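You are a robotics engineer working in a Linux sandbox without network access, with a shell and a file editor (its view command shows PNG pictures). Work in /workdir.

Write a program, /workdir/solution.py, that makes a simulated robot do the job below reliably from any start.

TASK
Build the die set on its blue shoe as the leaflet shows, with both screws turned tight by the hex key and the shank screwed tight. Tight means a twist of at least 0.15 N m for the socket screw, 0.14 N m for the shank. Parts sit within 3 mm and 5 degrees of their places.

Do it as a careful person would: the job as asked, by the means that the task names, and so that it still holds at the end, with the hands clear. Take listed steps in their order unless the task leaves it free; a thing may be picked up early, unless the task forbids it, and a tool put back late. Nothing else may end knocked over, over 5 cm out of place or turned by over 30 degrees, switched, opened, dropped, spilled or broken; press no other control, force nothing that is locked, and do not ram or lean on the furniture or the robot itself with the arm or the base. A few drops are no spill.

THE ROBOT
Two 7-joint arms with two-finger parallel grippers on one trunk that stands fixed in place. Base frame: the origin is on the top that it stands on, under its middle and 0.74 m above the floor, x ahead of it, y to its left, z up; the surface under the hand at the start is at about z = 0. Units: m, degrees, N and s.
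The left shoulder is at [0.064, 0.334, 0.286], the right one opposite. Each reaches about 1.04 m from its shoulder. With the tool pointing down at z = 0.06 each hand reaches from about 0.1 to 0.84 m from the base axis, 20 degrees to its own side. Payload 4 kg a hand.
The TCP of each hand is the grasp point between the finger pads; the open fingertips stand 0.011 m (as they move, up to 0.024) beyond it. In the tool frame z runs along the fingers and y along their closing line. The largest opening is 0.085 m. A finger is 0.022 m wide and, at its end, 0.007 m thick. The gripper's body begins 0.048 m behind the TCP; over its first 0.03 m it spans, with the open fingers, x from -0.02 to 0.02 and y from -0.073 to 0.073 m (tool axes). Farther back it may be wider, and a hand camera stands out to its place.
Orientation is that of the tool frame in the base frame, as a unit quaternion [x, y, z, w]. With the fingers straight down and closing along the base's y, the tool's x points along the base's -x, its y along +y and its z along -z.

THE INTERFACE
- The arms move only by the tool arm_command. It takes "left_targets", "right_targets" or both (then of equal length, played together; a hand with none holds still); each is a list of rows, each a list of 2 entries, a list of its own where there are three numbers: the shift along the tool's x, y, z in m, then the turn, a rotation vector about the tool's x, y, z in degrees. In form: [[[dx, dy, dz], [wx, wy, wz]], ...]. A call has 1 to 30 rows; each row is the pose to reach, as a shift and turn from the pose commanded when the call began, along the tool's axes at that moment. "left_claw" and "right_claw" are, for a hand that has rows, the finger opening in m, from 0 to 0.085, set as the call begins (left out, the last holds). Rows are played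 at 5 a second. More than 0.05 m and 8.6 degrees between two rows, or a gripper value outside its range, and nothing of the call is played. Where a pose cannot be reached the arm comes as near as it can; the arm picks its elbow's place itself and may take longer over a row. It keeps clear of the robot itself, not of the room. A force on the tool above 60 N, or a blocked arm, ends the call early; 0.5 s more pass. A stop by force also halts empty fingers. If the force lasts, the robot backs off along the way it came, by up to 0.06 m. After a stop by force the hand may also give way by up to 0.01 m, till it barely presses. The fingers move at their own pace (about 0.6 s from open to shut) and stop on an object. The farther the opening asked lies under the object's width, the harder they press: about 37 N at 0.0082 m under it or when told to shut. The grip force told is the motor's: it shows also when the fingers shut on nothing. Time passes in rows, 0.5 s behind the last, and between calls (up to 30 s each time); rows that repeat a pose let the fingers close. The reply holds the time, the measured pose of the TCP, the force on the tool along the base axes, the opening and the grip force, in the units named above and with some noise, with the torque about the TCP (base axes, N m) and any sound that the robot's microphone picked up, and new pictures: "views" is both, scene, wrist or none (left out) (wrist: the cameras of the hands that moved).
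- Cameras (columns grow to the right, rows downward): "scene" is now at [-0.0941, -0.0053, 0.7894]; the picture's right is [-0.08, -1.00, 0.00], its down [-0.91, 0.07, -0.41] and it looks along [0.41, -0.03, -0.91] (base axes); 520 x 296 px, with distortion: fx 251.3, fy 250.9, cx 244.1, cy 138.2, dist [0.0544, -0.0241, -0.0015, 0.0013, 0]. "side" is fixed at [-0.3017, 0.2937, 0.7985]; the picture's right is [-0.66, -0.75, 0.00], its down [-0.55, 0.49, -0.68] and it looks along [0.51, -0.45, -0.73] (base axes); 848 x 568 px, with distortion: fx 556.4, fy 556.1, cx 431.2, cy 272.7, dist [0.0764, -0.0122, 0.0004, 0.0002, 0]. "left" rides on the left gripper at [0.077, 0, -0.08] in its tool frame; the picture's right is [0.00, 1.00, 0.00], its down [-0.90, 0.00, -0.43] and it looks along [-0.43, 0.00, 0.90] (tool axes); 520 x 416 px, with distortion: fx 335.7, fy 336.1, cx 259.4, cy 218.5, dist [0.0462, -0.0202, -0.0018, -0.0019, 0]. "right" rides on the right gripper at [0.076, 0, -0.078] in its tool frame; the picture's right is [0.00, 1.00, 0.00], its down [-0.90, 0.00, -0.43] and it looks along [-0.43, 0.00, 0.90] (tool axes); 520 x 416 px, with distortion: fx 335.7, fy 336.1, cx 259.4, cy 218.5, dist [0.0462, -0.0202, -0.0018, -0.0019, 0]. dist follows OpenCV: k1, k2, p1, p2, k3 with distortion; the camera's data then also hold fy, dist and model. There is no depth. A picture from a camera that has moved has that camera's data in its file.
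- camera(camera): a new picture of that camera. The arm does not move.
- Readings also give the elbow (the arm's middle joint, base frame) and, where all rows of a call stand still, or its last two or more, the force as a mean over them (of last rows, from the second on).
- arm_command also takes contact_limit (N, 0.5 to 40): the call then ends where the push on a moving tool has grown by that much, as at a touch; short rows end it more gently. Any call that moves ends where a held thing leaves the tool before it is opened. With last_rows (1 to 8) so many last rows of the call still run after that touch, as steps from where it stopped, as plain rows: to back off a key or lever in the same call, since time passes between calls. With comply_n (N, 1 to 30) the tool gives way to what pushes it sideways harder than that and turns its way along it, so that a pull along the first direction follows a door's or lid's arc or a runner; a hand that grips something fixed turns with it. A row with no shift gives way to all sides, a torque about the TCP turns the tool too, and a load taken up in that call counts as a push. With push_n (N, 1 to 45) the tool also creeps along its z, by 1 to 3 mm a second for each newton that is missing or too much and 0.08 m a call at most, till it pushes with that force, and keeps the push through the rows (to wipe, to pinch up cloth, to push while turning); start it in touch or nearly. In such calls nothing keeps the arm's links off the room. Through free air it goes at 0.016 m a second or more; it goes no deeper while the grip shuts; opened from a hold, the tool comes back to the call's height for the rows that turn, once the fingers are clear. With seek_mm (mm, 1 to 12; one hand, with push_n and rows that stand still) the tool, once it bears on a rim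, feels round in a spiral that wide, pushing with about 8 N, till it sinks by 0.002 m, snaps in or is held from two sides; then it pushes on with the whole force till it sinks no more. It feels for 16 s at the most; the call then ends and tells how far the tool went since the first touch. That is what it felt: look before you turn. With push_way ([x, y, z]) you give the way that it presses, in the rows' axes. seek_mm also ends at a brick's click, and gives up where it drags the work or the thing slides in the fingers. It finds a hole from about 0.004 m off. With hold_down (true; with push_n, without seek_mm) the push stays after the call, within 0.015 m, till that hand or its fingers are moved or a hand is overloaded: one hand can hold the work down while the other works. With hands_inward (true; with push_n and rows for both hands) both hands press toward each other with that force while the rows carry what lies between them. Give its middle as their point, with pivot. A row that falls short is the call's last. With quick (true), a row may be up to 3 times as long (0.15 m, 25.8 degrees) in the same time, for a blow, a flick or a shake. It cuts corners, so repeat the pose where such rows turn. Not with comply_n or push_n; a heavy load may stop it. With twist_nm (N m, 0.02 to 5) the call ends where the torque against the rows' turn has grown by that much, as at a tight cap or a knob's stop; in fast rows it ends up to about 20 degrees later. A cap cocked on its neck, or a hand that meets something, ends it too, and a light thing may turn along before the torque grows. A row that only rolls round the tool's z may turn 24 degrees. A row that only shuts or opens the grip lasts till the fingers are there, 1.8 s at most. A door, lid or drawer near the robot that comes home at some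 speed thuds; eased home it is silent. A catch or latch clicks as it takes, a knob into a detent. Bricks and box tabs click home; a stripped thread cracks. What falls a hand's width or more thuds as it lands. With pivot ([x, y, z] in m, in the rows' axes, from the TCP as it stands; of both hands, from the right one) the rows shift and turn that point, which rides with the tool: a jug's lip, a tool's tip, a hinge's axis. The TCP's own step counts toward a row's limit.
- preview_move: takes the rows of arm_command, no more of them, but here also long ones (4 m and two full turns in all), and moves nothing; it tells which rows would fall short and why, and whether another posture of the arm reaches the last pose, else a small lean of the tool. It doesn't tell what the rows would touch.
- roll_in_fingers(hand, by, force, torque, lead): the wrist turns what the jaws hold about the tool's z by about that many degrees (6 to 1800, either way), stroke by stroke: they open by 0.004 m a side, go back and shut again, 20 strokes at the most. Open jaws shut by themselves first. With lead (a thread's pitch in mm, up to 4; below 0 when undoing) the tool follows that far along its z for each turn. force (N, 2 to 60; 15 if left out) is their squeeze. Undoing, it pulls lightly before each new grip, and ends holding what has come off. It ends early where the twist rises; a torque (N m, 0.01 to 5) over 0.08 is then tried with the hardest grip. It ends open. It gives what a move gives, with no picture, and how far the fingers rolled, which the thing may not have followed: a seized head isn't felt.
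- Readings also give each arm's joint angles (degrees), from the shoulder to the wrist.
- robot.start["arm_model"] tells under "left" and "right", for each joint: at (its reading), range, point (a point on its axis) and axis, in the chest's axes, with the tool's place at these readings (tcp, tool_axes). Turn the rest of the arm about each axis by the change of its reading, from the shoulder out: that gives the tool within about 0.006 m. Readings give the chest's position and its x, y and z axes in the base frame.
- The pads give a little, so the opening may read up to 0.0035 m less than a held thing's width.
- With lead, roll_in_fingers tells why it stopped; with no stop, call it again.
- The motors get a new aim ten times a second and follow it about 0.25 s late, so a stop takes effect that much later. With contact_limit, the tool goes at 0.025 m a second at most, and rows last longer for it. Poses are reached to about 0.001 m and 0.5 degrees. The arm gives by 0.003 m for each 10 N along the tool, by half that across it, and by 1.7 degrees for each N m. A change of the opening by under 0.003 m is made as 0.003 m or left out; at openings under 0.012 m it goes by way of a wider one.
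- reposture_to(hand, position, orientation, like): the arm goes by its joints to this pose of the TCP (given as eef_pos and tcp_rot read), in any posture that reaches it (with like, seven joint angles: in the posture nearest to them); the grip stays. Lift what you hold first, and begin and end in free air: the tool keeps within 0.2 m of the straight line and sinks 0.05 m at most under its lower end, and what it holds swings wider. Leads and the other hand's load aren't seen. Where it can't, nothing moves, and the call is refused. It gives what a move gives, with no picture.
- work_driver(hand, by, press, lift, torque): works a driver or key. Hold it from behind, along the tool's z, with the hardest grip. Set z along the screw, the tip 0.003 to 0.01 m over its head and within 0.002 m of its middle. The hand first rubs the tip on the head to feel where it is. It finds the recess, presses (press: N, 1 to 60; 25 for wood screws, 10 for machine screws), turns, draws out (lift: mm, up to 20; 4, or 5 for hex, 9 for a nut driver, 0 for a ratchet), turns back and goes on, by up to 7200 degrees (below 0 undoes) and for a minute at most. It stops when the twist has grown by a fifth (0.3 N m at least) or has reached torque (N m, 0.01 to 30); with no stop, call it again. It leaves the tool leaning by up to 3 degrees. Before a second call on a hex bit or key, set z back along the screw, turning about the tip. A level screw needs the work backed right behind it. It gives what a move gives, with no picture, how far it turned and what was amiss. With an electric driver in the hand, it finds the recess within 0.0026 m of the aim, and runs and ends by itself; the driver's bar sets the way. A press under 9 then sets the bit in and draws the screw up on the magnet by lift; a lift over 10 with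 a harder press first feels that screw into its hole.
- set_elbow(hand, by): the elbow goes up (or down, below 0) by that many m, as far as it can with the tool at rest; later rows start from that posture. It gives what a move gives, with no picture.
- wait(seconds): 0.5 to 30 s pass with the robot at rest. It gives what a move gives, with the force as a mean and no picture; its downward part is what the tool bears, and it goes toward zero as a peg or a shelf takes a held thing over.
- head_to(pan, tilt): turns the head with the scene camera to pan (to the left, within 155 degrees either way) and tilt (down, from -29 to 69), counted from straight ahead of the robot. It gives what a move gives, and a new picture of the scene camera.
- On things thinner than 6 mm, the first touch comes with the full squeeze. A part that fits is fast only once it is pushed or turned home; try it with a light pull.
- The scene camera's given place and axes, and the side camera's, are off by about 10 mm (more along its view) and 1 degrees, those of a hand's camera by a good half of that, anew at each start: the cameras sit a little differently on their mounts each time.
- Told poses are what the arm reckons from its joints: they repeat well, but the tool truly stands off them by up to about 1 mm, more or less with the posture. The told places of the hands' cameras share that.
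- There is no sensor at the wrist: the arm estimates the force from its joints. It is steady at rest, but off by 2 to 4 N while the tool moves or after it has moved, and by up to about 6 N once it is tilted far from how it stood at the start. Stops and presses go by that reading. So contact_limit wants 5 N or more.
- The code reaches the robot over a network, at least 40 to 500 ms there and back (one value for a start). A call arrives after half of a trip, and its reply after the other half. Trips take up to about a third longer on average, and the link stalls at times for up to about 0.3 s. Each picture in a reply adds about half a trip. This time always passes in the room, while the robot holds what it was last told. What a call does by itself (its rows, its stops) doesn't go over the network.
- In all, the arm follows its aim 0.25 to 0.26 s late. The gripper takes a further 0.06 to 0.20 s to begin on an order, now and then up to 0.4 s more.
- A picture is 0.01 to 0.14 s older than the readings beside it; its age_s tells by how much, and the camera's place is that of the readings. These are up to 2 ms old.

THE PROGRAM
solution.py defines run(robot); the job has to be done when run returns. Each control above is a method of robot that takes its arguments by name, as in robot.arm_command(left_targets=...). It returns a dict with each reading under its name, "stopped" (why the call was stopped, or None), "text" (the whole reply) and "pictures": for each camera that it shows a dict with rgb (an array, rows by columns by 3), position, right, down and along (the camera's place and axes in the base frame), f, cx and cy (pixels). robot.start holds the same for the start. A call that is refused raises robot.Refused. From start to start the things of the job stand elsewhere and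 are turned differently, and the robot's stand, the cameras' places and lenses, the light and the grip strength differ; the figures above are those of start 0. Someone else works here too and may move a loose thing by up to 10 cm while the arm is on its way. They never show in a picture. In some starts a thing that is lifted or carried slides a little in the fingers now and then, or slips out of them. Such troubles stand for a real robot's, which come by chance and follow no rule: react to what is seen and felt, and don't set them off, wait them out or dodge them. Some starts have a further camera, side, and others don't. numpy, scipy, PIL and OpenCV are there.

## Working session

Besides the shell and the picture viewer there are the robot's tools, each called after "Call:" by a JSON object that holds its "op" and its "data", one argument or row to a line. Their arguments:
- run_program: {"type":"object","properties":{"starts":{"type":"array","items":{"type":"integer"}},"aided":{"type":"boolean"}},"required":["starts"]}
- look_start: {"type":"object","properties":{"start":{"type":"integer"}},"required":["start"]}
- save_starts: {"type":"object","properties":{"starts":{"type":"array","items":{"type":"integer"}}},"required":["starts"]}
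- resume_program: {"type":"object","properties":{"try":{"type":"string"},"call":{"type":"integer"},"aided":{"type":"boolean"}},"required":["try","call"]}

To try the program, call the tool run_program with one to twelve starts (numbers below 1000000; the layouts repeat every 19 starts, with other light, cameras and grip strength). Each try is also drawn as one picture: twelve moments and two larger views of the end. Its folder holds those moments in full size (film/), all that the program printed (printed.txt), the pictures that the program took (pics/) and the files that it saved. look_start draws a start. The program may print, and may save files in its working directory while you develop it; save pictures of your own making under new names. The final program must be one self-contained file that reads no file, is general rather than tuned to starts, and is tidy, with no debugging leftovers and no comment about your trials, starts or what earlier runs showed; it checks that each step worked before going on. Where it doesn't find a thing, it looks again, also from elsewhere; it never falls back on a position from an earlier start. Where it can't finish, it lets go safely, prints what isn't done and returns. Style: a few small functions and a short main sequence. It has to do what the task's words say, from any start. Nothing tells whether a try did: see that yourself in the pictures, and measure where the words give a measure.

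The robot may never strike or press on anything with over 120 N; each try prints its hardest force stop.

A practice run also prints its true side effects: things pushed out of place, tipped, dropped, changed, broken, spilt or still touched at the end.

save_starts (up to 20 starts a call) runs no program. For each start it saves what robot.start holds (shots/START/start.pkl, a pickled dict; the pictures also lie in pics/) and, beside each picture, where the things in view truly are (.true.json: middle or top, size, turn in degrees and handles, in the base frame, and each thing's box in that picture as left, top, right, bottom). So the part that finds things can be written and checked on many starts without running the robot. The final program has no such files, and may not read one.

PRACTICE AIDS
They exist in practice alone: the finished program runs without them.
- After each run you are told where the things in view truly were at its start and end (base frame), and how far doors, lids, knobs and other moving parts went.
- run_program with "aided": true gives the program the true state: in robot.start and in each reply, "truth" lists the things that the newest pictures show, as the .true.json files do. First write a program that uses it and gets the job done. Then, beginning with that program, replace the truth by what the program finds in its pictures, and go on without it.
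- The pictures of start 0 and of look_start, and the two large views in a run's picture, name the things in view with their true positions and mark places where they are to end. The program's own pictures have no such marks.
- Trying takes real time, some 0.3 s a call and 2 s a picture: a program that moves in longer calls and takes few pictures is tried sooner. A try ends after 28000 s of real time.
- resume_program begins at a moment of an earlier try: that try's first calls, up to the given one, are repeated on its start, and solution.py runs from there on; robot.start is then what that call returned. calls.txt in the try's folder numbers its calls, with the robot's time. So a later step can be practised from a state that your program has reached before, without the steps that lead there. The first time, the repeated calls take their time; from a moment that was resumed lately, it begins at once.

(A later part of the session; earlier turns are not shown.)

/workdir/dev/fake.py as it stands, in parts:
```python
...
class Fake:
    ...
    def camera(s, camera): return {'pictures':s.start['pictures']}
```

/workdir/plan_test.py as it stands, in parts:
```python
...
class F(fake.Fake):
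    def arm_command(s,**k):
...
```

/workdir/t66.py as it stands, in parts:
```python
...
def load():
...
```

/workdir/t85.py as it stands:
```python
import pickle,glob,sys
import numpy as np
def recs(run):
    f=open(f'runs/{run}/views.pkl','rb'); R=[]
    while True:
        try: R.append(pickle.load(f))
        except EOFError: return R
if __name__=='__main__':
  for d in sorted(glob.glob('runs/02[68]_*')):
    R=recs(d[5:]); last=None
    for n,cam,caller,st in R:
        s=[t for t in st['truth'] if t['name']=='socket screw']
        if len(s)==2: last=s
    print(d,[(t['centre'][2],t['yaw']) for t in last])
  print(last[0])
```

```bash
cd /workdir; cat runs/032_start74/printed.txt; echo; cat runs/033_start78/printed.txt
```

```text
grip T -0.16 [-0.17, -0.16, -0.16, -0.15] shank -11.0 top -91.0 shoe -91.0 
turn -2 T -0.26 [-0.28, -0.27, -0.25, -0.24] shank -11.0 top -91.0 shoe -91.0 
turn -2 T -0.06 [-0.08, -0.06, -0.06, -0.05] shank -10.0 top -90.0 shoe -91.0 
turn -2 T -0.15 [-0.17, -0.16, -0.15, -0.12] shank -10.0 top -90.0 shoe -91.0 
turn -2 T -0.21 [-0.22, -0.21, -0.21, -0.2] shank -10.0 top -90.0 shoe -91.0 
turn -2 T -0.22 [-0.25, -0.23, -0.2, -0.19] shank -8.0 top -89.0 shoe -91.0 
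turn -5 T -0.32 [-0.35, -0.32, -0.3, -0.29] shank -4.0 top -89.0 shoe -91.0 
turn -5 T -0.14 [-0.17, -0.14, -0.14, -0.12] shank 1.0 top -88.0 shoe -91.0 
turn -5 T -0.28 [-0.29, -0.27, -0.28, -0.26] shank 6.0 top -88.0 shoe -91.0 
turn -5 T -0.30 [-0.31, -0.31, -0.3, -0.29] shank 11.0 top -88.0 shoe -91.0 
turn -5 T -0.18 [-0.2, -0.18, -0.17, -0.16] shank 16.0 top -88.0 shoe -91.0 
turn -5 T -0.13 [-0.14, -0.13, -0.13, -0.11] shank 20.0 top -88.0 shoe -91.0 
turn -5 T -0.35 [-0.37, -0.34, -0.35, -0.33] shank 25.0 top -88.0 shoe -91.0 
turn -5 T -0.40 [-0.4, -0.4, -0.4, -0.38] shank 30.0 top -88.0 shoe -91.0 
turn -5 T 0.04 [0.05, 0.04, 0.04, 0.04] shank 35.0 top -89.0 shoe -91.0 
turn -5 T -0.31 [-0.32, -0.31, -0.31, -0.29] shank 40.0 top -89.0 shoe -91.0 
turn -5 T -0.21 [-0.21, -0.21, -0.21, -0.19] shank 45.0 top -89.0 shoe -91.0 
turn 5 T 0.11 [0.12, 0.12, 0.11, 0.09] shank 40.0 top -92.0 shoe -91.0 
turn 5 T 0.02 [0.02, 0.03, 0.02, 0.01] shank 36.0 top -92.0 shoe -91.0 
turn 5 T -0.06 [-0.05, -0.07, -0.06, -0.06] shank 31.0 top -92.0 shoe -91.0 
turn 5 T -0.17 [-0.16, -0.17, -0.18, -0.17] shank 26.0 top -92.0 shoe -91.0 
turn 5 T -0.11 [-0.1, -0.08, -0.14, -0.11] shank 21.0 top -92.0 shoe -91.0 
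turn 5 T -0.01 [-0.01, -0.01, 0.0, 0.0] shank 15.0 top -92.0 shoe -91.0 
turn 5 T 0.08 [0.07, 0.1, 0.06, 0.1] shank 11.0 top -92.0 shoe -91.0 
turn 5 T 0.03 [0.02, 0.06, 0.02, 0.01] shank 6.0 top -92.0 shoe -91.0 
turn 5 T -0.10 [-0.08, -0.09, -0.11, -0.1] shank 0.0 top -92.0 shoe -91.0 
turn 5 T 0.12 [0.13, 0.12, 0.12, 0.11] shank -3.0 top -94.0 shoe -91.0 
turn 3 T 0.32 [0.35, 0.33, 0.31, 0.3] shank -4.0 top -94.0 shoe -91.0 
turn 3 T 0.30 [0.34, 0.3, 0.3, 0.27] shank -4.0 top -94.0 shoe -91.0 
turn 3 T 0.23 [0.25, 0.24, 0.22, 0.23] shank -4.0 top -94.0 shoe -91.0 
turn 3 T 0.41 [0.42, 0.42, 0.41, 0.41] shank -4.0 top -94.0 shoe -91.0 
turn 3 T 0.36 [0.37, 0.37, 0.35, 0.35] shank -4.0 top -94.0 shoe -91.0 
turn 3 T 0.17 [0.17, 0.17, 0.18, 0.18] shank -4.0 top -94.0 shoe -91.0 
turn 3 T 0.07 [0.09, 0.08, 0.07, 0.05] shank -4.0 top -94.0 shoe -91.0 
turn 3 T 0.01 [0.02, 0.02, 0.0, -0.01] shank -4.0 top -94.0 shoe -91.0 
turn 3 T 0.08 [0.1, 0.09, 0.06, 0.07] shank -3.0 top -94.0 shoe -91.0 
turn 3 T 0.16 [0.2, 0.17, 0.15, 0.13] shank -4.0 top -94.0 shoe -91.0 

grip T 0.12 [0.11, 0.12, 0.14, 0.13] shank 91.0 top -92.0 shoe -90.0 
turn -2 T 0.01 [-0.01, 0.01, 0.02, 0.04] shank 91.0 top -91.0 shoe -90.0 
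turn -2 T 0.11 [0.09, 0.11, 0.12, 0.13] shank 93.0 top -90.0 shoe -90.0 
turn -2 T 0.09 [0.07, 0.08, 0.1, 0.12] shank 93.0 top -89.0 shoe -90.0 
turn -2 T -0.11 [-0.13, -0.11, -0.1, -0.09] shank 95.0 top -88.0 shoe -90.0 
turn -2 T -0.16 [-0.16, -0.14, -0.17, -0.17] shank 96.0 top -87.0 shoe -90.0 
turn -5 T -0.02 [-0.05, -0.02, -0.01, 0.0] shank 101.0 top -87.0 shoe -90.0 
turn -5 T 0.02 [0.0, 0.02, 0.02, 0.03] shank 106.0 top -87.0 shoe -90.0 
turn -5 T -0.08 [-0.11, -0.09, -0.07, -0.06] shank 111.0 top -87.0 shoe -90.0 
turn -5 T 0.16 [0.14, 0.16, 0.16, 0.16] shank 116.0 top -87.0 shoe -90.0 
turn -5 T -0.15 [-0.15, -0.14, -0.14, -0.15] shank 121.0 top -87.0 shoe -90.0 
turn -5 T 0.01 [0.02, 0.01, 0.01, 0.01] shank 126.0 top -87.0 shoe -90.0 
turn -5 T -0.05 [-0.07, -0.07, -0.03, -0.02] shank 130.0 top -87.0 shoe -90.0 
turn -5 T -0.07 [-0.08, -0.06, -0.07, -0.07] shank 136.0 top -87.0 shoe -90.0 
turn -5 T 0.03 [0.02, 0.03, 0.03, 0.03] shank 141.0 top -87.0 shoe -90.0 
turn -5 T 0.09 [0.08, 0.1, 0.09, 0.09] shank 146.0 top -87.0 shoe -90.0 
turn -5 T 0.10 [0.09, 0.1, 0.11, 0.1] shank 150.0 top -87.0 shoe -90.0 
turn 5 T 0.09 [0.09, 0.1, 0.09, 0.09] shank 146.0 top -87.0 shoe -90.0 
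turn 5 T 0.07 [0.08, 0.06, 0.06, 0.07] shank 141.0 top -87.0 shoe -90.0 
turn 5 T 0.04 [0.05, 0.04, 0.04, 0.04] shank 136.0 top -87.0 shoe -90.0 
turn 5 T 0.03 [0.03, 0.03, 0.05, 0.02] shank 131.0 top -87.0 shoe -90.0 
turn 5 T 0.00 [0.01, 0.01, -0.01, -0.01] shank 126.0 top -87.0 shoe -90.0 
turn 5 T -0.02 [-0.02, -0.02, -0.02, -0.03] shank 121.0 top -88.0 shoe -90.0 
turn 5 T 0.06 [0.08, 0.05, 0.05, 0.05] shank 116.0 top -87.0 shoe -90.0 
turn 5 T 0.34 [0.35, 0.34, 0.34, 0.32] shank 111.0 top -89.0 shoe -90.0 
turn 5 T 0.32 [0.33, 0.32, 0.31, 0.3] shank 106.0 top -91.0 shoe -90.0 
turn 5 T 0.07 [0.11, 0.06, 0.05, 0.05] shank 101.0 top -92.0 shoe -90.0 
turn 3 T 0.02 [0.02, 0.01, 0.02, 0.03] shank 98.0 top -92.0 shoe -90.0 
turn 3 T 0.32 [0.34, 0.33, 0.3, 0.29] shank 95.0 top -92.0 shoe -90.0 
turn 3 T 0.15 [0.19, 0.16, 0.14, 0.13] shank 92.0 top -93.0 shoe -90.0 
turn 3 T 0.23 [0.26, 0.24, 0.23, 0.21] shank 90.0 top -93.0 shoe -90.0 
turn 3 T 0.22 [0.25, 0.23, 0.21, 0.2] shank 90.0 top -93.0 shoe -90.0 
turn 3 T 0.35 [0.37, 0.35, 0.34, 0.33] shank 90.0 top -93.0 shoe -90.0 
turn 3 T 0.20 [0.23, 0.19, 0.19, 0.18] shank 90.0 top -93.0 shoe -90.0 
turn 3 T 0.42 [0.43, 0.42, 0.42, 0.41] shank 90.0 top -93.0 shoe -90.0 
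turn 3 T 0.20 [0.21, 0.19, 0.19, 0.19] shank 90.0 top -93.0 shoe -90.0 
turn 3 T 0.29 [0.28, 0.28, 0.27, 0.31] shank 90.0 top -93.0 shoe -90.0 
```

```bash
cd /workdir; for r in 72 74 81 134; do echo $r; grep 'twist_n' runs/028_start$r/log.txt | grep -m1 -B1 torque | cut -c1-150; done; grep -n roll_in runs/028_start79/calls.txt runs/028_start83/calls.txt
cat > solution.py <<'E'
import numpy as np
def run(robot):
    s = robot.start
    hand = min(("left", "right"), key=lambda h: s[h + "_grip_width"])
    idle = "left" if hand == "right" else "right"
    def cmd(angle, n=2, **k):
        return robot.arm_command(**{hand + "_targets": [[[0, 0, 0], [0, 0, angle]]] * n}, push_n=7, **k)
    def show(tag, r):
        t = robot.camera(camera=idle)["truth"]
        sc = sorted((x["centre"][2], x["yaw"]) for x in t if x["name"] == "socket screw")
        print(tag, r[hand + "_torque"][2], sc[0][1], [x["yaw"] for x in t if x["name"] == "die shoe"][0], r[hand + "_grip_width"], r["stopped"] or "")
    for a in [0] + [1.5] * 30:
        show(a, cmd(a))
E
```

```text
72
[361 748s]   arm_comm r push_n=7 twist_n=0.33 z=162.9 F=[-1.5  0.8  4.6] T=0.15 w=16.4 load [21.4 13.8 51. ] tilt 0.1 
[373 774s]   arm_comm r push_n=7 twist_n=0.33 z=162.7 F=[-0.5  0.9 -0.1] T=0.34 w=16.4 load [20.4 14.7 51.2] tilt 0.3 stopped in row 7 (right hand): t
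74
[324 540s]   arm_comm r push_n=7 twist_n=0.33 z=163.1 F=[-1.2 -0.9  7.6] T=-0.26 w=16.6 load [20.7 14.3 52. ] tilt 0.2 
[336 560s]   arm_comm r push_n=7 twist_n=0.33 z=162.7 F=[-0.7  0.9 -0.4] T=-0.11 w=16.9 load [20.7 14.8 51.6] tilt 0.2 stopped in row 7 (right hand): 
81
[567 921s]   arm_comm r push_n=7 twist_n=0.33 z=162.7 F=[ 0.5 -0.3  5.2] T=0.05 w=16.5 load [20.6 14.6 52. ] tilt 0.5 
[579 943s]   arm_comm r push_n=7 twist_n=0.33 z=162.7 F=[ 0.2 -1.2  1.9] T=0.13 w=16.5 load [20.4 14.1 52.1] tilt 0.1 stopped in row 9 (right hand): t
134
[342 658s]   arm_comm l push_n=7 twist_n=0.33 z=161.7 F=[-0.5  2.3  4.1] T=-0.08 w=16.4 load [21.6 14.4 51. ] tilt 0.2 
[354 679s]   arm_comm l push_n=7 twist_n=0.33 z=161.6 F=[2.  1.3 0.1] T=0.14 w=16.4 load [21.3 14.5 51.7] tilt 0.1 stopped in row 5 (left hand): the t
runs/028_start79/calls.txt:869:869 1577.4 s roll_in_fingers
runs/028_start79/calls.txt:870:870 1611.9 s roll_in_fingers
runs/028_start83/calls.txt:700:700 1494.2 s roll_in_fingers
runs/028_start83/calls.txt:701:701 1529.2 s roll_in_fingers
```

Call:
{"op": "resume_program", "data": {
  "try": "028_start134",
  "call": 342,
  "aided": true
}}

```text
start 134: the program ran to its end; ended at 692 s after 62 calls; force stops 0; side effects: pt key is still touched; picture: runs/034_start134/film.png
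truly, at the start (base frame, m): thin pillar middle [0.096, -0.038, 0.056], turned -135.0 degrees; thick pillar middle [0.068, -0.066, 0.056], turned -135.0 degrees; die block middle [0.422, 0.13, 0.008], turned 126.0 degrees; die bush middle [0.365, 0.068, 0.008], turned -43.0 degrees; stripper plate middle [0.287, 0.373, 0.006], turned -54.0 degrees; die spring middle [0.485, 0.229, 0.025], turned -168.0 degrees; die spring middle [0.161, 0.257, 0.025], turned 140.0 degrees; top plate middle [0.359, 0.215, 0.01], turned -136.0 degrees; punch middle [0.326, 0.031, 0.028], turned -5.0 degrees; socket screw middle [0.083, -0.118, 0.005], turned 155.0 degrees; socket screw middle [-0.033, -0.125, 0.005], turned 131.0 degrees; shank middle [0.21, -0.169, 0.016], turned -1.0 degrees; leaflet middle [0.411, -0.228, 0.133], turned -139.0 degrees; die shoe middle [0.23, 0.053, 0.021], turned -135.0 degrees; tool oil spray can middle [0.805, 0.111, 0.1], turned -138.0 degrees; hex key middle [0.098, -0.199, 0.063], turned -135.0 degrees
truly, at the end (base frame, m): thin pillar middle [0.096, -0.038, 0.056], turned -135.0 degrees; thick pillar middle [0.068, -0.066, 0.056], turned -135.0 degrees; die block middle [0.23, 0.053, 0.028], turned 45.0 degrees; die bush middle [0.23, 0.053, 0.028], turned -64.0 degrees; stripper plate middle [0.23, 0.053, 0.042], turned 45.0 degrees; die spring middle [0.485, 0.229, 0.025], turned -168.0 degrees; die spring middle [0.161, 0.257, 0.025], turned 140.0 degrees; top plate middle [0.359, 0.215, 0.01], turned -136.0 degrees; punch middle [0.326, 0.031, 0.028], turned -5.0 degrees; socket screw middle [0.225, 0.028, 0.033], turned 19.0 degrees; socket screw middle [0.235, 0.078, 0.04], turned 0.0 degrees; shank middle [0.211, -0.18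, 0.016], turned -63.0 degrees; hex key middle [0.225, 0.028, 0.109], turned -47.0 degrees; die shoe middle [0.23, 0.053, 0.021], turned -135.0 degrees; leaflet middle [0.411, -0.228, 0.133], turned -139.0 degrees
0 0.06 61.0 -135.0 0.0164 
1.5 0.0 59.0 -135.0 0.0164 
1.5 0.14 57.0 -135.0 0.0164 
1.5 0.04 56.0 -135.0 0.0164 
1.5 0.1 54.0 -135.0 0.0164 
1.5 0.05 53.0 -135.0 0.0164 
1.5 0.02 52.0 -135.0 0.0164 
1.5 -0.09 51.0 -135.0 0.0164 
1.5 0.11 49.0 -135.0 0.0164 
1.5 0.07 48.0 -135.0 0.0164 
1.5 0.1 46.0 -135.0 0.0164 
1.5 0.13 45.0 -135.0 0.0164 
1.5 0.12 44.0 -135.0 0.0164 
1.5 0.12 42.0 -135.0 0.0164 
1.5 0.11 41.0 -135.0 0.0164 
1.5 0.06 40.0 -135.0 0.0164 
1.5 0.12 38.0 -135.0 0.0164 
1.5 0.2 37.0 -135.0 0.0164 
1.5 0.29 35.0 -135.0 0.0164 
1.5 0.23 34.0 -135.0 0.0168 
1.5 0.18 33.0 -135.0 0.0168 
1.5 0.25 31.0 -135.0 0.0168 
1.5 0.22 30.0 -135.0 0.0168 
1.5 0.4 29.0 -135.0 0.0168 
1.5 0.46 27.0 -135.0 0.0168 
1.5 0.48 26.0 -135.0 0.0168 
1.5 0.42 25.0 -135.0 0.0168 
1.5 0.5 23.0 -135.0 0.0168 
1.5 0.65 22.0 -135.0 0.0168 
1.5 0.54 21.0 -135.0 0.0168 
1.5 0.63 19.0 -135.0 0.0168
```

Call:
{"op": "resume_program", "data": {
  "try": "028_start74",
  "call": 324,
  "aided": true
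}}

```text
start 74: the program ran to its end; ended at 572 s after 62 calls; force stops 0; side effects: pt key is still touched; picture: runs/035_start74/film.png
truly, at the start (base frame, m): thin pillar middle [0.245, -0.109, 0.056], turned -90.0 degrees; thick pillar middle [0.245, -0.149, 0.056], turned -90.0 degrees; die block middle [0.109, 0.088, 0.008], turned 86.0 degrees; die bush middle [0.46, 0.245, 0.008], turned 36.0 degrees; stripper plate middle [0.186, 0.181, 0.006], turned -156.0 degrees; die spring middle [0.297, -0.098, 0.025], turned 139.0 degrees; die spring middle [0.193, 0.281, 0.025], turned -174.0 degrees; top plate middle [0.323, 0.452, 0.01], turned 149.0 degrees; punch middle [0.431, 0.004, 0.028], turned 56.0 degrees; socket screw middle [0.263, -0.271, 0.005], turned 19.0 degrees; socket screw middle [0.088, -0.219, 0.005], turned -174.0 degrees; shank middle [0.441, -0.061, 0.016], turned -35.0 degrees; hex key middle [0.36, -0.221, 0.063], turned -90.0 degrees; leaflet middle [0.611, 0.026, 0.133], turned -94.0 degrees; die shoe middle [0.275, 0.05, 0.021], turned -90.0 degrees; tool oil spray can middle [0.641, 0.498, 0.1], turned -93.0 degrees
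truly, at the end (base frame, m): thin pillar middle [0.245, -0.109, 0.056], turned -90.0 degrees; thick pillar middle [0.245, -0.149, 0.056], turned -90.0 degrees; die block middle [0.275, 0.05, 0.028], turned 90.0 degrees; die bush middle [0.275, 0.05, 0.028], turned -24.0 degrees; stripper plate middle [0.275, 0.05, 0.042], turned -91.0 degrees; die spring middle [0.297, -0.098, 0.025], turned 139.0 degrees; die spring middle [0.193, 0.281, 0.025], turned -174.0 degrees; top plate middle [0.323, 0.452, 0.01], turned 149.0 degrees; punch middle [0.431, 0.004, 0.028], turned 56.0 degrees; socket screw middle [0.261, 0.071, 0.04], turned -78.0 degrees; socket screw middle [0.289, 0.029, 0.033], turned 15.0 degrees; shank middle [0.441, -0.061, 0.016], turned -35.0 degrees; hex key middle [0.289, 0.029, 0.109], turned 69.0 degrees; die shoe middle [0.275, 0.05, 0.021], turned -90.0 degrees; leaflet middle [0.611, 0.026, 0.133], turned -94.0 degrees; tool oil spray can middle [0.641, 0.498, 0.1], turned -93.0 degrees
0 -0.31 57.0 -90.0 0.0166 
1.5 -0.15 56.0 -90.0 0.0166 
1.5 -0.18 54.0 -90.0 0.0166 
1.5 -0.22 53.0 -90.0 0.0166 
1.5 -0.08 51.0 -90.0 0.0166 
1.5 -0.17 49.0 -90.0 0.0166 
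1.5 -0.14 48.0 -90.0 0.0166 
1.5 -0.18 47.0 -90.0 0.0166 
1.5 -0.1 46.0 -90.0 0.0166 
1.5 -0.12 44.0 -90.0 0.0166 
1.5 -0.26 43.0 -90.0 0.0166 
1.5 -0.19 41.0 -90.0 0.0166 
1.5 -0.13 40.0 -90.0 0.0166 
1.5 0.01 39.0 -90.0 0.0166 
1.5 0.0 37.0 -90.0 0.0166 
1.5 0.08 36.0 -90.0 0.0166 
1.5 0.13 35.0 -90.0 0.0166 
1.5 0.08 33.0 -90.0 0.0166 
1.5 0.02 32.0 -90.0 0.0166 
1.5 0.02 31.0 -90.0 0.0166 
1.5 0.1 29.0 -90.0 0.0169 
1.5 0.09 28.0 -90.0 0.0169 
1.5 0.33 26.0 -90.0 0.0169 
1.5 0.43 25.0 -90.0 0.0169 
1.5 0.31 23.0 -90.0 0.0169 
1.5 0.24 22.0 -90.0 0.0169 
1.5 0.46 21.0 -90.0 0.0169 
1.5 0.43 19.0 -90.0 0.0169 
1.5 0.36 18.0 -90.0 0.0169 
1.5 0.27 17.0 -90.0 0.0169 
1.5 0.39 15.0 -90.0 0.0169
```

Call:
{"op": "resume_program", "data": {
  "try": "028_start72",
  "call": 361,
  "aided": true
}}

```text
start 72: the program ran to its end; ended at 808 s after 62 calls; force stops 0; side effects: pt key is still touched; picture: runs/036_start72/film.png
truly, at the start (base frame, m): thin pillar middle [0.295, -0.259, 0.056], turned -90.0 degrees; thick pillar middle [0.295, -0.299, 0.056], turned -90.0 degrees; die block middle [0.195, 0.013, 0.008], turned 139.0 degrees; die bush middle [0.278, 0.246, 0.008], turned 167.0 degrees; stripper plate middle [0.122, 0.202, 0.006], turned -106.0 degrees; die spring middle [0.377, 0.019, 0.025], turned 163.0 degrees; die spring middle [0.301, 0.153, 0.025], turned -171.0 degrees; top plate middle [0.406, 0.24, 0.01], turned 95.0 degrees; punch middle [0.406, -0.207, 0.028], turned -58.0 degrees; socket screw middle [0.176, -0.242, 0.005], turned 103.0 degrees; socket screw middle [0.16, -0.324, 0.005], turned -92.0 degrees; shank middle [0.432, -0.102, 0.016], turned -134.0 degrees; hex key middle [0.41, -0.371, 0.063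], turned -90.0 degrees; leaflet middle [0.653, -0.02, 0.133], turned -87.0 degrees; die shoe middle [0.325, -0.1, 0.021], turned -90.0 degrees; tool oil spray can middle [0.691, 0.348, 0.1], turned -93.0 degrees
truly, at the end (base frame, m): thin pillar middle [0.295, -0.259, 0.056], turned -90.0 degrees; thick pillar middle [0.295, -0.299, 0.056], turned -90.0 degrees; die block middle [0.325, -0.1, 0.028], turned 90.0 degrees; die bush middle [0.325, -0.1, 0.028], turned 127.0 degrees; stripper plate middle [0.325, -0.1, 0.042], turned -90.0 degrees; die spring middle [0.367, 0.089, 0.025], turned 166.0 degrees; die spring middle [0.301, 0.153, 0.025], turned -171.0 degrees; top plate middle [0.406, 0.24, 0.01], turned 95.0 degrees; punch middle [0.406, -0.207, 0.028], turned -58.0 degrees; socket screw middle [0.339, -0.121, 0.033], turned -21.0 degrees; socket screw middle [0.311, -0.079, 0.04], turned 103.0 degrees; shank middle [0.432, -0.102, 0.016], turned -134.0 degrees; hex key middle [0.339, -0.121, 0.109], turned -86.0 degrees; die shoe middle [0.325, -0.1, 0.021], turned -90.0 degrees; leaflet middle [0.653, -0.02, 0.133], turned -87.0 degrees
0 -0.31 -21.0 -90.0 0.016 
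1.5 -0.35 -21.0 -90.0 0.016 
1.5 -0.16 -21.0 -90.0 0.016 
1.5 -0.25 -21.0 -90.0 0.016 
1.5 -0.17 -21.0 -90.0 0.016 
1.5 -0.08 -21.0 -90.0 0.016 
1.5 -0.27 -21.0 -90.0 0.016 
1.5 -0.31 -21.0 -90.0 0.016 
1.5 -0.38 -21.0 -90.0 0.016 
1.5 -0.25 -21.0 -90.0 0.016 
1.5 -0.15 -21.0 -90.0 0.016 
1.5 -0.24 -21.0 -90.0 0.016 
1.5 -0.15 -21.0 -90.0 0.016 
1.5 -0.29 -21.0 -90.0 0.016 
1.5 -0.19 -21.0 -90.0 0.016 
1.5 -0.32 -21.0 -90.0 0.016 
1.5 -0.19 -21.0 -90.0 0.016 
1.5 -0.05 -21.0 -90.0 0.016 
1.5 -0.17 -21.0 -90.0 0.016 
1.5 -0.19 -21.0 -90.0 0.016 
1.5 0.03 -21.0 -90.0 0.016 
1.5 0.13 -21.0 -90.0 0.016 
1.5 -0.1 -21.0 -90.0 0.016 
1.5 -0.31 -21.0 -90.0 0.016 
1.5 -0.2 -21.0 -90.0 0.016 
1.5 -0.15 -21.0 -90.0 0.016 
1.5 -0.19 -21.0 -90.0 0.016 
1.5 -0.07 -21.0 -90.0 0.016 
1.5 0.04 -21.0 -90.0 0.016 
1.5 0.1 -21.0 -90.0 0.016 
1.5 0.04 -21.0 -90.0 0.016
```

```bash
cd /workdir; paste runs/034_start134/printed.txt runs/035_start74/printed.txt runs/036_start72/printed.txt | cut -c1-200
```

```text
0 0.06 61.0 -135.0 0.0164 	0 -0.31 57.0 -90.0 0.0166 	0 -0.31 -21.0 -90.0 0.016 
1.5 0.0 59.0 -135.0 0.0164 	1.5 -0.15 56.0 -90.0 0.0166 	1.5 -0.35 -21.0 -90.0 0.016 
1.5 0.14 57.0 -135.0 0.0164 	1.5 -0.18 54.0 -90.0 0.0166 	1.5 -0.16 -21.0 -90.0 0.016 
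1.5 0.04 56.0 -135.0 0.0164 	1.5 -0.22 53.0 -90.0 0.0166 	1.5 -0.25 -21.0 -90.0 0.016 
1.5 0.1 54.0 -135.0 0.0164 	1.5 -0.08 51.0 -90.0 0.0166 	1.5 -0.17 -21.0 -90.0 0.016 
1.5 0.05 53.0 -135.0 0.0164 	1.5 -0.17 49.0 -90.0 0.0166 	1.5 -0.08 -21.0 -90.0 0.016 
1.5 0.02 52.0 -135.0 0.0164 	1.5 -0.14 48.0 -90.0 0.0166 	1.5 -0.27 -21.0 -90.0 0.016 
1.5 -0.09 51.0 -135.0 0.0164 	1.5 -0.18 47.0 -90.0 0.0166 	1.5 -0.31 -21.0 -90.0 0.016 
1.5 0.11 49.0 -135.0 0.0164 	1.5 -0.1 46.0 -90.0 0.0166 	1.5 -0.38 -21.0 -90.0 0.016 
1.5 0.07 48.0 -135.0 0.0164 	1.5 -0.12 44.0 -90.0 0.0166 	1.5 -0.25 -21.0 -90.0 0.016 
1.5 0.1 46.0 -135.0 0.0164 	1.5 -0.26 43.0 -90.0 0.0166 	1.5 -0.15 -21.0 -90.0 0.016 
1.5 0.13 45.0 -135.0 0.0164 	1.5 -0.19 41.0 -90.0 0.0166 	1.5 -0.24 -21.0 -90.0 0.016 
1.5 0.12 44.0 -135.0 0.0164 	1.5 -0.13 40.0 -90.0 0.0166 	1.5 -0.15 -21.0 -90.0 0.016 
1.5 0.12 42.0 -135.0 0.0164 	1.5 0.01 39.0 -90.0 0.0166 	1.5 -0.29 -21.0 -90.0 0.016 
1.5 0.11 41.0 -135.0 0.0164 	1.5 0.0 37.0 -90.0 0.0166 	1.5 -0.19 -21.0 -90.0 0.016 
1.5 0.06 40.0 -135.0 0.0164 	1.5 0.08 36.0 -90.0 0.0166 	1.5 -0.32 -21.0 -90.0 0.016 
1.5 0.12 38.0 -135.0 0.0164 	1.5 0.13 35.0 -90.0 0.0166 	1.5 -0.19 -21.0 -90.0 0.016 
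1.5 0.2 37.0 -135.0 0.0164 	1.5 0.08 33.0 -90.0 0.0166 	1.5 -0.05 -21.0 -90.0 0.016 
1.5 0.29 35.0 -135.0 0.0164 	1.5 0.02 32.0 -90.0 0.0166 	1.5 -0.17 -21.0 -90.0 0.016 
1.5 0.23 34.0 -135.0 0.0168 	1.5 0.02 31.0 -90.0 0.0166 	1.5 -0.19 -21.0 -90.0 0.016 
1.5 0.18 33.0 -135.0 0.0168 	1.5 0.1 29.0 -90.0 0.0169 	1.5 0.03 -21.0 -90.0 0.016 
1.5 0.25 31.0 -135.0 0.0168 	1.5 0.09 28.0 -90.0 0.0169 	1.5 0.13 -21.0 -90.0 0.016 
1.5 0.22 30.0 -135.0 0.0168 	1.5 0.33 26.0 -90.0 0.0169 	1.5 -0.1 -21.0 -90.0 0.016 
1.5 0.4 29.0 -135.0 0.0168 	1.5 0.43 25.0 -90.0 0.0169 	1.5 -0.31 -21.0 -90.0 0.016 
1.5 0.46 27.0 -135.0 0.0168 	1.5 0.31 23.0 -90.0 0.0169 	1.5 -0.2 -21.0 -90.0 0.016 
1.5 0.48 26.0 -135.0 0.0168 	1.5 0.24 22.0 -90.0 0.0169 	1.5 -0.15 -21.0 -90.0 0.016 
1.5 0.42 25.0 -135.0 0.0168 	1.5 0.46 21.0 -90.0 0.0169 	1.5 -0.19 -21.0 -90.0 0.016 
1.5 0.5 23.0 -135.0 0.0168 	1.5 0.43 19.0 -90.0 0.0169 	1.5 -0.07 -21.0 -90.0 0.016 
1.5 0.65 22.0 -135.0 0.0168 	1.5 0.36 18.0 -90.0 0.0169 	1.5 0.04 -21.0 -90.0 0.016 
1.5 0.54 21.0 -135.0 0.0168 	1.5 0.27 17.0 -90.0 0.0169 	1.5 0.1 -21.0 -90.0 0.016 
1.5 0.63 19.0 -135.0 0.0168 	1.5 0.39 15.0 -90.0 0.0169 	1.5 0.04 -21.0 -90.0 0.016 
```

```bash
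cd /workdir; for f in runs/02[2468]_*/log.txt; do n=$(grep -c 'joint 5' $f); [ $n -gt 0 ] && echo $f $n $(grep 'joint 5' $f | awk '{print $1}' | head -8 | tr -d '[' | tr '\n' ' '); done; sed -n '/== punch/,/== screwing/p' runs/028_start134/log.txt | cut -c1-250; grep -n 'set_elbow\|reposture' runs/028_start134/calls.txt; python3 - <<'E'
import pickle
s=pickle.load(open('runs/028_start134/start.pkl','rb'))
m=s['arm_model']['left']; print(m['range'],m['at'],m['axis'])
for n in ['punch','shank','screwing_the_shank_tight']:
    st=pickle.load(open(f'runs/028_start134/state_{n}.pkl','rb')); a=st['arms'][0]; print(n,a['elbow'],a['pose'].round(2).tolist())
E
```

```text
runs/028_start134/log.txt 30 689 690 691 692 693 694 695 696
[599 1119s] == punch
[600 1119s]  choose punch 0.3s left w 16 bother 0.0 pitch 0 spin 3 -> pitch -0 spin -8
[604 1125s]   shows take punch edge [29.8 29.8] moved [-0.2  0.2] -0.0 err [-0.8 -0.2  0. ] tilt 0
[606 1128s]   arm_comm l contact=9 z=67.2 F=[ 1.8  0.9 -1. ] w=24.8  
[607 1129s]   arm_comm l left_cl=0.0 z=67.3 F=[ 1.6  0.8 -0.8] w=15.6  
[611 1134s]   grip err [-0.4 -0.4 -0.7] tilt 1 fits [26.4 26.6]  
[611 1134s]   shows line_up shoe edge [26.3 26.5] moved [0.6 0.6] -0.1 err [-0.1 -1.  -0. ] tilt 0 yaw -0.4
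[613 1140s]   arm_comm l contact=8 z=117.4 F=[ 1.   0.8 -1.3] w=15.6 load [ 0.2  0.1 50.1] tilt 0.2 
[616 1142s]   shows sits punch edge [29.6 30.7] moved [ 0.1 -0.1] 0.0 err [-0.2  0.   0. ] tilt 0
[616 1142s] == shank
[616 1142s]  choose shank 0.1s None
[617 1142s]  choose shank 0.4s left w 20 bother 0.0 pitch 0 spin 72 -> pitch -0 spin 67
[622 1154s]   shows take shank edge [ 8.4 21.4] moved [-16.8   0.4] -3.1 err [-0.5 -1.   0.8] tilt 106
[624 1158s]   arm_comm l contact=9 z=25.6 F=[-1.8  0.6  0.7] w=41.2  
[625 1159s]   arm_comm l left_cl=0.0 z=26.0 F=[ 0.2 -0.2 -0.1] w=34.0  
[629 1165s]   grip err [-0.4 -0.1  1. ] tilt 105 fits [27.6 27.5]  
[630 1169s]   arm_comm l contact=7 z=25.9 F=[-0.4  1.3  1.4] w=34.0 load [-117.8  127.    23.8] tilt 105.9 
[634 1172s]  choose shank 0.2s left w 20 bother 0.0 pitch -30 spin 49 -> pitch 76 spin -81
[638 1176s]   shows take shank edge [31.3 30.7] moved [-2.1 -0. ] -0.4 err [ 0.3 -1.5  0.8] tilt 106
[640 1179s]   arm_comm l contact=9 z=26.5 F=[1.2 0.2 0.4] w=31.2  
[641 1180s]   arm_comm l left_cl=0.0 z=26.9 F=[-0.3  3.5  1.8] w=19.2  
[647 1195s]   grip err [-0.1  0.4 -0.1] tilt 1 fits [29.2 29.7]  
[648 1199s]   arm_comm l contact=7 z=47.2 F=[ 2.6 -3.   2.4] w=19.2 load [-22.2 136.8   0.5] tilt 0.3 
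[652 1203s]  choose shank 0.3s left w 20 bother 0.0 pitch 0 spin 7 -> pitch 0 spin -2
[657 1212s]   shows take shank edge [31.9 31.5] moved [-0.8 -1.5] 0.0 err [-0.1 -1.4  0. ] tilt 0
[659 1216s]   arm_comm l contact=9 z=53.3 F=[ 0.3  1.2 -0.2] w=28.8  
[660 1216s]   arm_comm l left_cl=0.0 z=53.2 F=[-0.4  0.4 -0.5] w=20.0  
[668 1227s]   grip err [-0.8 -0.9 -0.4] tilt 0 fits [29.  28.7]  
[668 1227s]   shows line_up shoe edge [27.  26.5] moved [ 0.1 -0.4] 0.0 err [-0.4 -0.8 -0. ] tilt 0 yaw -0.4
[670 1232s]   arm_comm l contact=8 z=140.8 F=[ 1.4  2.2 -2.3] w=20.0 load [-0.4  0.5 87.6] tilt 0.2 stopped in row 5 (left hand): the force on the tool changed by as much as was asked; the commanded pose now lies on the row's line, as far along as th
[673 1234s]   shows sits shank edge [24.6 21.7] moved [ 0.2 -0.2] 0.0 err [-0.2 -1.  -0. ] tilt 0
[673 1234s] == screwing the shank tight
74:74 86.2 s set_elbow
131:131 191.8 s set_elbow
140:140 210.9 s set_elbow
175:175 289.9 s set_elbow
186:186 338.4 s set_elbow
192:192 358.3 s set_elbow
229:229 419.0 s set_elbow
487:487 950.2 s set_elbow
527:527 1009.7 s set_elbow
646:646 1194.8 s set_elbow
656:656 1212.2 s set_elbow
664:664 1222.9 s set_elbow
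667:667 1226.6 s set_elbow
[[-175.0, 175.0], [-126.0, 126.0], [-175.0, 175.0], [2.0, 145.0], [-175.0, 175.0], [-117.0, 117.0], [-175.0, 175.0]] [38.07, 25.48, 61.56, 99.23, -23.85, 69.69, -150.25] [[0.0, 0.0, -1.0], [0.6166, 0.7873, 0.0], [0.3387, -0.2653, 0.9027], [-0.3312, 0.8644, 0.3783], [0.815, 0.4641, -0.347], [-0.4952, 0.8688, -0.0011], [0.0007, -0.0008, -1.0]]
punch [0.1211 0.2241 0.6881] [[0.71, 0.7, 0.0, 0.23], [0.7, -0.71, 0.0, 0.05], [0.0, 0.0, -1.0, 0.14], [0.0, 0.0, 0.0, 1.0]]
shank [0.1542 0.2662 0.691 ] [[0.41, -0.91, 0.0, 0.23], [-0.91, -0.41, -0.0, 0.05], [0.0, -0.0, -1.0, 0.16], [0.0, 0.0, 0.0, 1.0]]
screwing_the_shank_tight [0.061  0.229  0.6941] [[0.49, -0.87, 0.01, 0.23], [-0.87, -0.49, -0.0, 0.05], [0.01, -0.0, -1.0, 0.19], [0.0, 0.0, 0.0, 1.0]]
```

```bash
cd /workdir; cat dev/a_world.py | sed -n 1,200p
```

```text
"""Builds the die set on its shoe in the leaflet's order; STEPS and run() at the end give the sequence.

The hands' cameras find the parts by fitting models of their shapes to the pictures. Each part is brought over its
place, lined up by a last look, lowered by feel and then seen to sit. After a mishap the bench is looked over again.
"""
from collections import Counter, namedtuple
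from contextlib import suppress
from functools import cache
from itertools import combinations, islice, product

import cv2
import numpy as np
from scipy.ndimage import maximum_filter, maximum_filter1d, uniform_filter1d
from scipy.optimize import least_squares
from scipy.spatial.transform import Rotation

MM = 0.001
UP = np.array([0.0, 0.0, 1.0])
inv, norm = np.linalg.inv, np.linalg.norm


class Trouble(Exception):
    """A step did not go as it should."""


class Slip(Trouble):
    """What the hand held has left the fingers."""


# ---------------------------------------------------------------- poses (4 x 4 matrices; m and degrees)

def shift(x=0.0, y=0.0, z=0.0):
    pose = np.eye(4)
    pose[:3, 3] = x, y, z
    return pose


def turn(x=0.0, y=0.0, z=0.0):
    pose = np.eye(4)
    pose[:3, :3] = cv2.Rodrigues(np.radians([x, y, z]))[0]
    return pose


def apply(pose, points):
    return np.asarray(points) @ pose[:3, :3].T + pose[:3, 3]


def rotvec(pose):
    return Rotation.from_matrix(pose[:3, :3]).as_rotvec(degrees=True)


def heading(way):
    return np.degrees(np.arctan2(way[1], way[0]))


def swing(start, end):
    """The shortest turn that takes one direction into another."""
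    axis = np.cross(start, end)
    if norm(axis) < 1e-9:
        return turn(x=0 if np.dot(start, end) > 0 else 180)
    return turn(*axis / norm(axis) * np.degrees(np.arctan2(norm(axis), np.dot(start, end))))


def downward(place, yaw, pitch=0.0):
    """A tool pose with the fingers down and the camera toward yaw."""
    return shift(*place) @ turn(z=yaw) @ turn(x=180) @ turn(y=pitch)


def camera_pose(picture):
    pose = shift(*picture["position"])
    pose[:3, :3] = Rotation.from_matrix(np.c_[picture["right"], picture["down"], picture["along"]]).as_matrix()
    return pose


def line(start, goal, step=0.04):
    """Poses along the straight line to the goal."""
    way, angle = goal[:3, 3] - start[:3, 3], rotvec(inv(start) @ goal)
    count = min(int(max(norm(way) / step, norm(angle) / 8)) + 1, 30)
    return [shift(*way * k / count) @ start @ turn(*angle * k / count) for k in range(1, count + 1)]


# ---------------------------------------------------------------- the shapes of things (given in mm)

Solid = namedtuple("Solid", "frame half corner")


def slab(length, width, foot, top, corner=0.0, at=(0, 0), lean=np.eye(4)):
    """A prism with rounded corners."""
    frame = shift(at[0] * MM, at[1] * MM, (foot + top) / 2 * MM) @ lean
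    return Solid(frame, np.array([length, width, top - foot]) / 2 * MM, corner * MM)


def rod(diameter, foot, top, **where):
    return slab(diameter, diameter, foot, top, diameter / 2, **where)


def link(start, end, radius):
    """A rod between two points (m)."""
    frame = shift(*(start + end) / 2) @ swing(UP, end - start)
    return Solid(frame, np.array([radius, radius, norm(end - start) / 2]), radius)


def placed(pose, solids):
    return [solid._replace(frame=pose @ solid.frame) for solid in solids]


def distance(points, solids):
    """From each point to the nearest solid; below zero inside."""
    nearest = np.full(points.shape[:-1], 1.0)
    for frame, half, corner in solids:
        q = np.abs((points - frame[:3, 3]) @ frame[:3, :3]) - half + [corner, corner, 0]
        side = np.hypot(*np.moveaxis(np.maximum(q[..., :2], 0), -1, 0)) + np.minimum(q[..., :2].max(-1), 0) - corner
        gap = np.hypot(np.maximum(side, 0), np.maximum(q[..., 2], 0)) + np.minimum(np.maximum(side, q[..., 2]), 0)
        nearest = np.minimum(nearest, gap)
    return nearest


def skin(solid, spacing):
    """Points that cover a solid's surface."""
    axes = [np.linspace(-h, h, 2 * int(np.ceil(h / spacing)) + 1) for h in solid.half]
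    points = np.stack(np.meshgrid(*axes), -1).reshape(-1, 3)
    points = points[(np.abs(points) > solid.half - 1e-9).any(1)]
    core = np.clip(points[:, :2], solid.corner - solid.half[:2], solid.half[:2] - solid.corner)
    out = points[:, :2] - core
    points[:, :2] = core + out * np.minimum(1, solid.corner / np.maximum(norm(out, axis=1, keepdims=True), 1e-9))
    return apply(solid.frame, points)


Kind = namedtuple("Kind", "solids bevel rings colour rests symmetry", defaults=((0, 90), 0))
DOWELS, TAPPED = [(-21, 14), (21, -14)], [(21, 14), (-21, -14)]
CORNER_HOLES = DOWELS + TAPPED
IN_RACK = {"thin pillar": 0.006, "thick pillar": 0.006, "hex key": 0.005}

# solids: the most striking one first; rings: x, y, z and diameter of the rims of holes; rests: the tilts in which
# the thing can lie; symmetry: the turn about its axis that leaves it alike (0 for round things)
KINDS = {
    "shoe": Kind([slab(156, 84, 0, 20, 8)] + [rod(7, 20, 42, at=at) for at in DOWELS], 0.2,
                 [(-56, 0, 20, 19), (56, 0, 20, 23), (0, 0, 19, 12)] + [(*at, 19, 8.5) for at in TAPPED],
                 "blue", (0,), 360),
    "hex key": Kind([rod(16, 70, 146, lean=turn(y=90)), rod(8, 66, 150, lean=turn(y=90)), rod(6.7, 0, 100)], 0, [],
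                    "red", (0, 87), 180),
    "spring": Kind([rod(30.4, 0, 50)], 0, [(0, 0, 50, 21)], "red"),
    "stripper plate": Kind([slab(60, 48, 0, 12, 4)], 0.2, [(0, 0, 11, 11.5)] + [(*at, 11, 8.5) for at in CORNER_HOLES],
                           "brass", (0,), 180),
    "top plate": Kind([slab(146, 40, 0, 12, 10), rod(25, 12, 19, at=(-56, 0)), rod(29, 12, 19, at=(56, 0)),
                       rod(26.5, 12, 20.5)], 0.2, [(-56, 0, 19, 16.5), (56, 0, 19, 20.5), (0, 0, 19.5, 10.5)],
                      "blue", (0,), 360),
    "die block": Kind([slab(60, 48, 0, 16, 4)], 0.2, [(0, 0, 15, 20.5)] + [(*at, 15, 8.3) for at in CORNER_HOLES],
                      "grey", (0,), 180),
    "thick pillar": Kind([rod(20, 0, 100)], 1.5, [], "grey"),
    "thin pillar": Kind([rod(16, 0, 100)], 1.6, [], "grey"),
    "shank": Kind([rod(35, 0, 24), rod(20, 24, 52)], 1.2, [], "grey", (0, 106, 91, 180)),
    "screw": Kind([rod(13, 38, 46), rod(8, 0, 38)], 0.5, [], "dark", (86, 180)),
    "punch": Kind([rod(16, 46, 56), rod(10, 0, 46)], 0.3, [], "grey", (0, 86, 180)),
    "bush": Kind([rod(20, 0, 16)], 0.8, [(0, 0, 16, 10.5)], "grey"),
    "leaflet": Kind([slab(420, 2, -16, 281, lean=turn(x=-26.8))], 0, [], "grey", (0,), 360),
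}


class Thing:
    def __init__(self, kind, pose):
        self.kind, self.pose, self.shape = kind, pose, KINDS[kind]
        self.height = max(solid.frame[2, 3] + np.abs(solid.frame[2, :3]) @ solid.half for solid in self.shape.solids)

    @property
    def solids(self):
        return placed(self.pose, self.shape.solids)

    @property
    def middle(self):
        return apply(self.pose, UP * self.height / 2)

    @property
    def rest(self):
        """Of the tilts in which it can lie on the bench, the nearest to its own."""
        return min(self.shape.rests, key=lambda tilt: abs(np.cos(np.radians(tilt)) - self.pose[2, 2]))

    @property
    def upright(self):
        return self.pose[2, 2] > 0.9 or self.shape.rests == (0,)

    @property
    def lying(self):
        return self.pose[2, 2] > -0.9 and not self.upright

    @property
    def perched(self):
        """Whether it bears on other things."""
        level = 0 if self.lying else IN_RACK.get(self.kind, 0)
        return self.middle[2] > resting(self.kind, (0, 0), 0, self.rest, level).middle[2] + 0.003


def resting(kind, place, yaw, tilt=0.0, level=0.0):
    """A thing with its middle over place, tilted from upright about its x axis and bearing on the given level."""
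    thing = Thing(kind, turn(z=yaw) @ turn(x=tilt))
    lowest = min(skin(solid, 0.01)[:, 2].min() for solid in thing.solids)
    thing.pose = shift(*(np.asarray(place[:2]) - thing.middle[:2]), level - lowest) @ thing.pose
    return thing
```

```bash
cd /workdir; cat > t89.py <<'E'
from t85 import recs
import glob, numpy as np, sys
for d in sorted(glob.glob(sys.argv[1] if len(sys.argv)>1 else 'runs/02[68]_*')):
    R=recs(d[5:]); T=R[-1][3]['truth']
    sh=[t for t in T if t['name']=='die shoe']
    if not sh: continue
    sh=sh[0]; a=np.radians(sh['yaw']); M=np.array([[np.cos(a),np.sin(a)],[-np.sin(a),np.cos(a)]]); out=[]
    for t in T:
        p=M@(np.array(t['centre'][:2])-sh['centre'][:2])*1000
        if t['name'] in ('thin pillar','thick pillar','die spring'): e=np.hypot(abs(p[0])-56,p[1]); out.append(f"{t['name'][:5]} {e:.1f}/{t['tilt']}")
        elif t['name'] in ('top plate','shank'): out.append(f"{t['name'][:5]} {np.hypot(*p):.1f}/{t['tilt']}"+(f" yaw {(t['yaw']-sh['yaw']+90)%180-90:.0f}" if t['name']=='top plate' else ''))
    print(d[5:],' | '.join(out))
E
python3 t89.py
```

```text
026_start55 thin  0.0/1 | thick 0.0/0 | die s 1.0/0 | die s 0.0/0 | top p 1.0/0 yaw 0 | shank 1.0/0
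026_start63 thin  0.1/1 | thick 0.1/0 | die s 0.1/0 | die s 1.1/0 | top p 0.0/0 yaw 0 | shank 0.0/0
026_start64 thin  0.3/0 | thick 0.3/0 | die s 0.3/0 | die s 0.3/0 | top p 0.0/0 yaw 1 | shank 0.0/0
026_start65 thin  0.0/1 | thick 2.0/1 | die s 2.0/0 | die s 1.0/0 | top p 1.0/0 yaw 2 | shank 1.0/0
026_start66 thin  0.1/1 | thick 0.9/1 | die s 0.9/0 | die s 1.5/0 | top p 0.0/0 yaw 1 | shank 0.0/0
026_start67 thin  1.0/2 | thick 1.0/1 | die s 0.0/0 | die s 1.0/0 | top p 0.0/0 yaw -2 | shank 0.0/0
026_start68 thin  1.0/1 | thick 1.0/1 | die s 2.3/0 | die s 1.0/0 | top p 0.0/0 yaw -2 | shank 0.0/0
026_start69 thin  1.4/1 | thick 1.0/0 | die s 2.2/0 | die s 1.5/0 | top p 1.4/0 yaw 1 | shank 1.4/0
026_start70 thin  1.0/1 | thick 1.0/2 | die s 1.0/0 | die s 0.0/0 | top p 1.0/0 yaw -2 | shank 1.0/0
026_start73 thin  1.0/1 | thick 2.0/2 | die s 2.0/0 | die s 0.0/0 | top p 1.0/0 yaw -2 | shank 1.0/0
026_start76 thin  0.0/0 | thick 1.0/1 | die s 1.4/0 | die s 1.0/0 | top p 1.0/0 yaw 1 | shank 1.0/0
026_start77 thin  107.5/0 | thick 145.9/0 | die s 255.5/0 | die s 197.0/0 | top p 207.1/0 yaw -1 | shank 222.9/106
028_start134 thin  0.7/1 | thick 0.7/1 | die s 1.5/0 | die s 0.6/0 | top p 0.0/0 yaw -1 | shank 0.0/0
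028_start71 thin  0.0/0 | thick 0.0/0 | die s 0.0/0 | die s 0.0/0 | top p 0.0/0 yaw 1 | shank 0.0/0
028_start72 thin  1.0/2 | thick 1.0/2 | die s 1.0/0 | die s 0.0/0 | top p 1.0/0 yaw -2 | shank 1.0/0
028_start74 thin  0.0/0 | thick 0.0/0 | die s 1.4/0 | die s 2.0/0 | top p 1.0/0 yaw 0 | shank 1.0/0
028_start75 thin  1.4/2 | thick 1.4/2 | die s 0.0/0 | die s 1.0/0 | top p 1.0/0 yaw -2 | shank 1.0/0
028_start78 thin  1.0/2 | thick 0.0/1 | die s 1.0/0 | die s 1.0/0 | top p 1.0/0 yaw -2 | shank 1.0/0
028_start79 thin  0.8/1 | thick 0.7/1 | die s 1.3/0 | die s 0.7/0 | top p 1.0/0 yaw 1 | shank 1.0/0
028_start80 thin  1.1/1 | thick 0.1/1 | die s 0.1/0 | die s 1.1/0 | top p 1.4/0 yaw 0 | shank 1.4/0
028_start81 thin  0.2/0 | thick 1.2/1 | die s 0.2/0 | die s 0.8/0 | top p 1.0/0 yaw 1 | shank 1.0/0
028_start82 thin  0.3/0 | thick 1.1/1 | die s 1.2/0 | die s 0.3/0 | top p 1.0/0 yaw 0 | shank 1.0/0
028_start83 thin  0.1/2 | thick 0.1/0 | die s 1.1/0 | die s 0.9/0 | top p 1.0/0 yaw -1 | shank 1.0/0
028_start96 thin  107.5/0 | thick 145.9/0 | die s 255.0/0 | die s 197.0/0 | top p 207.1/0 yaw -1 | shank 233.8/106
```

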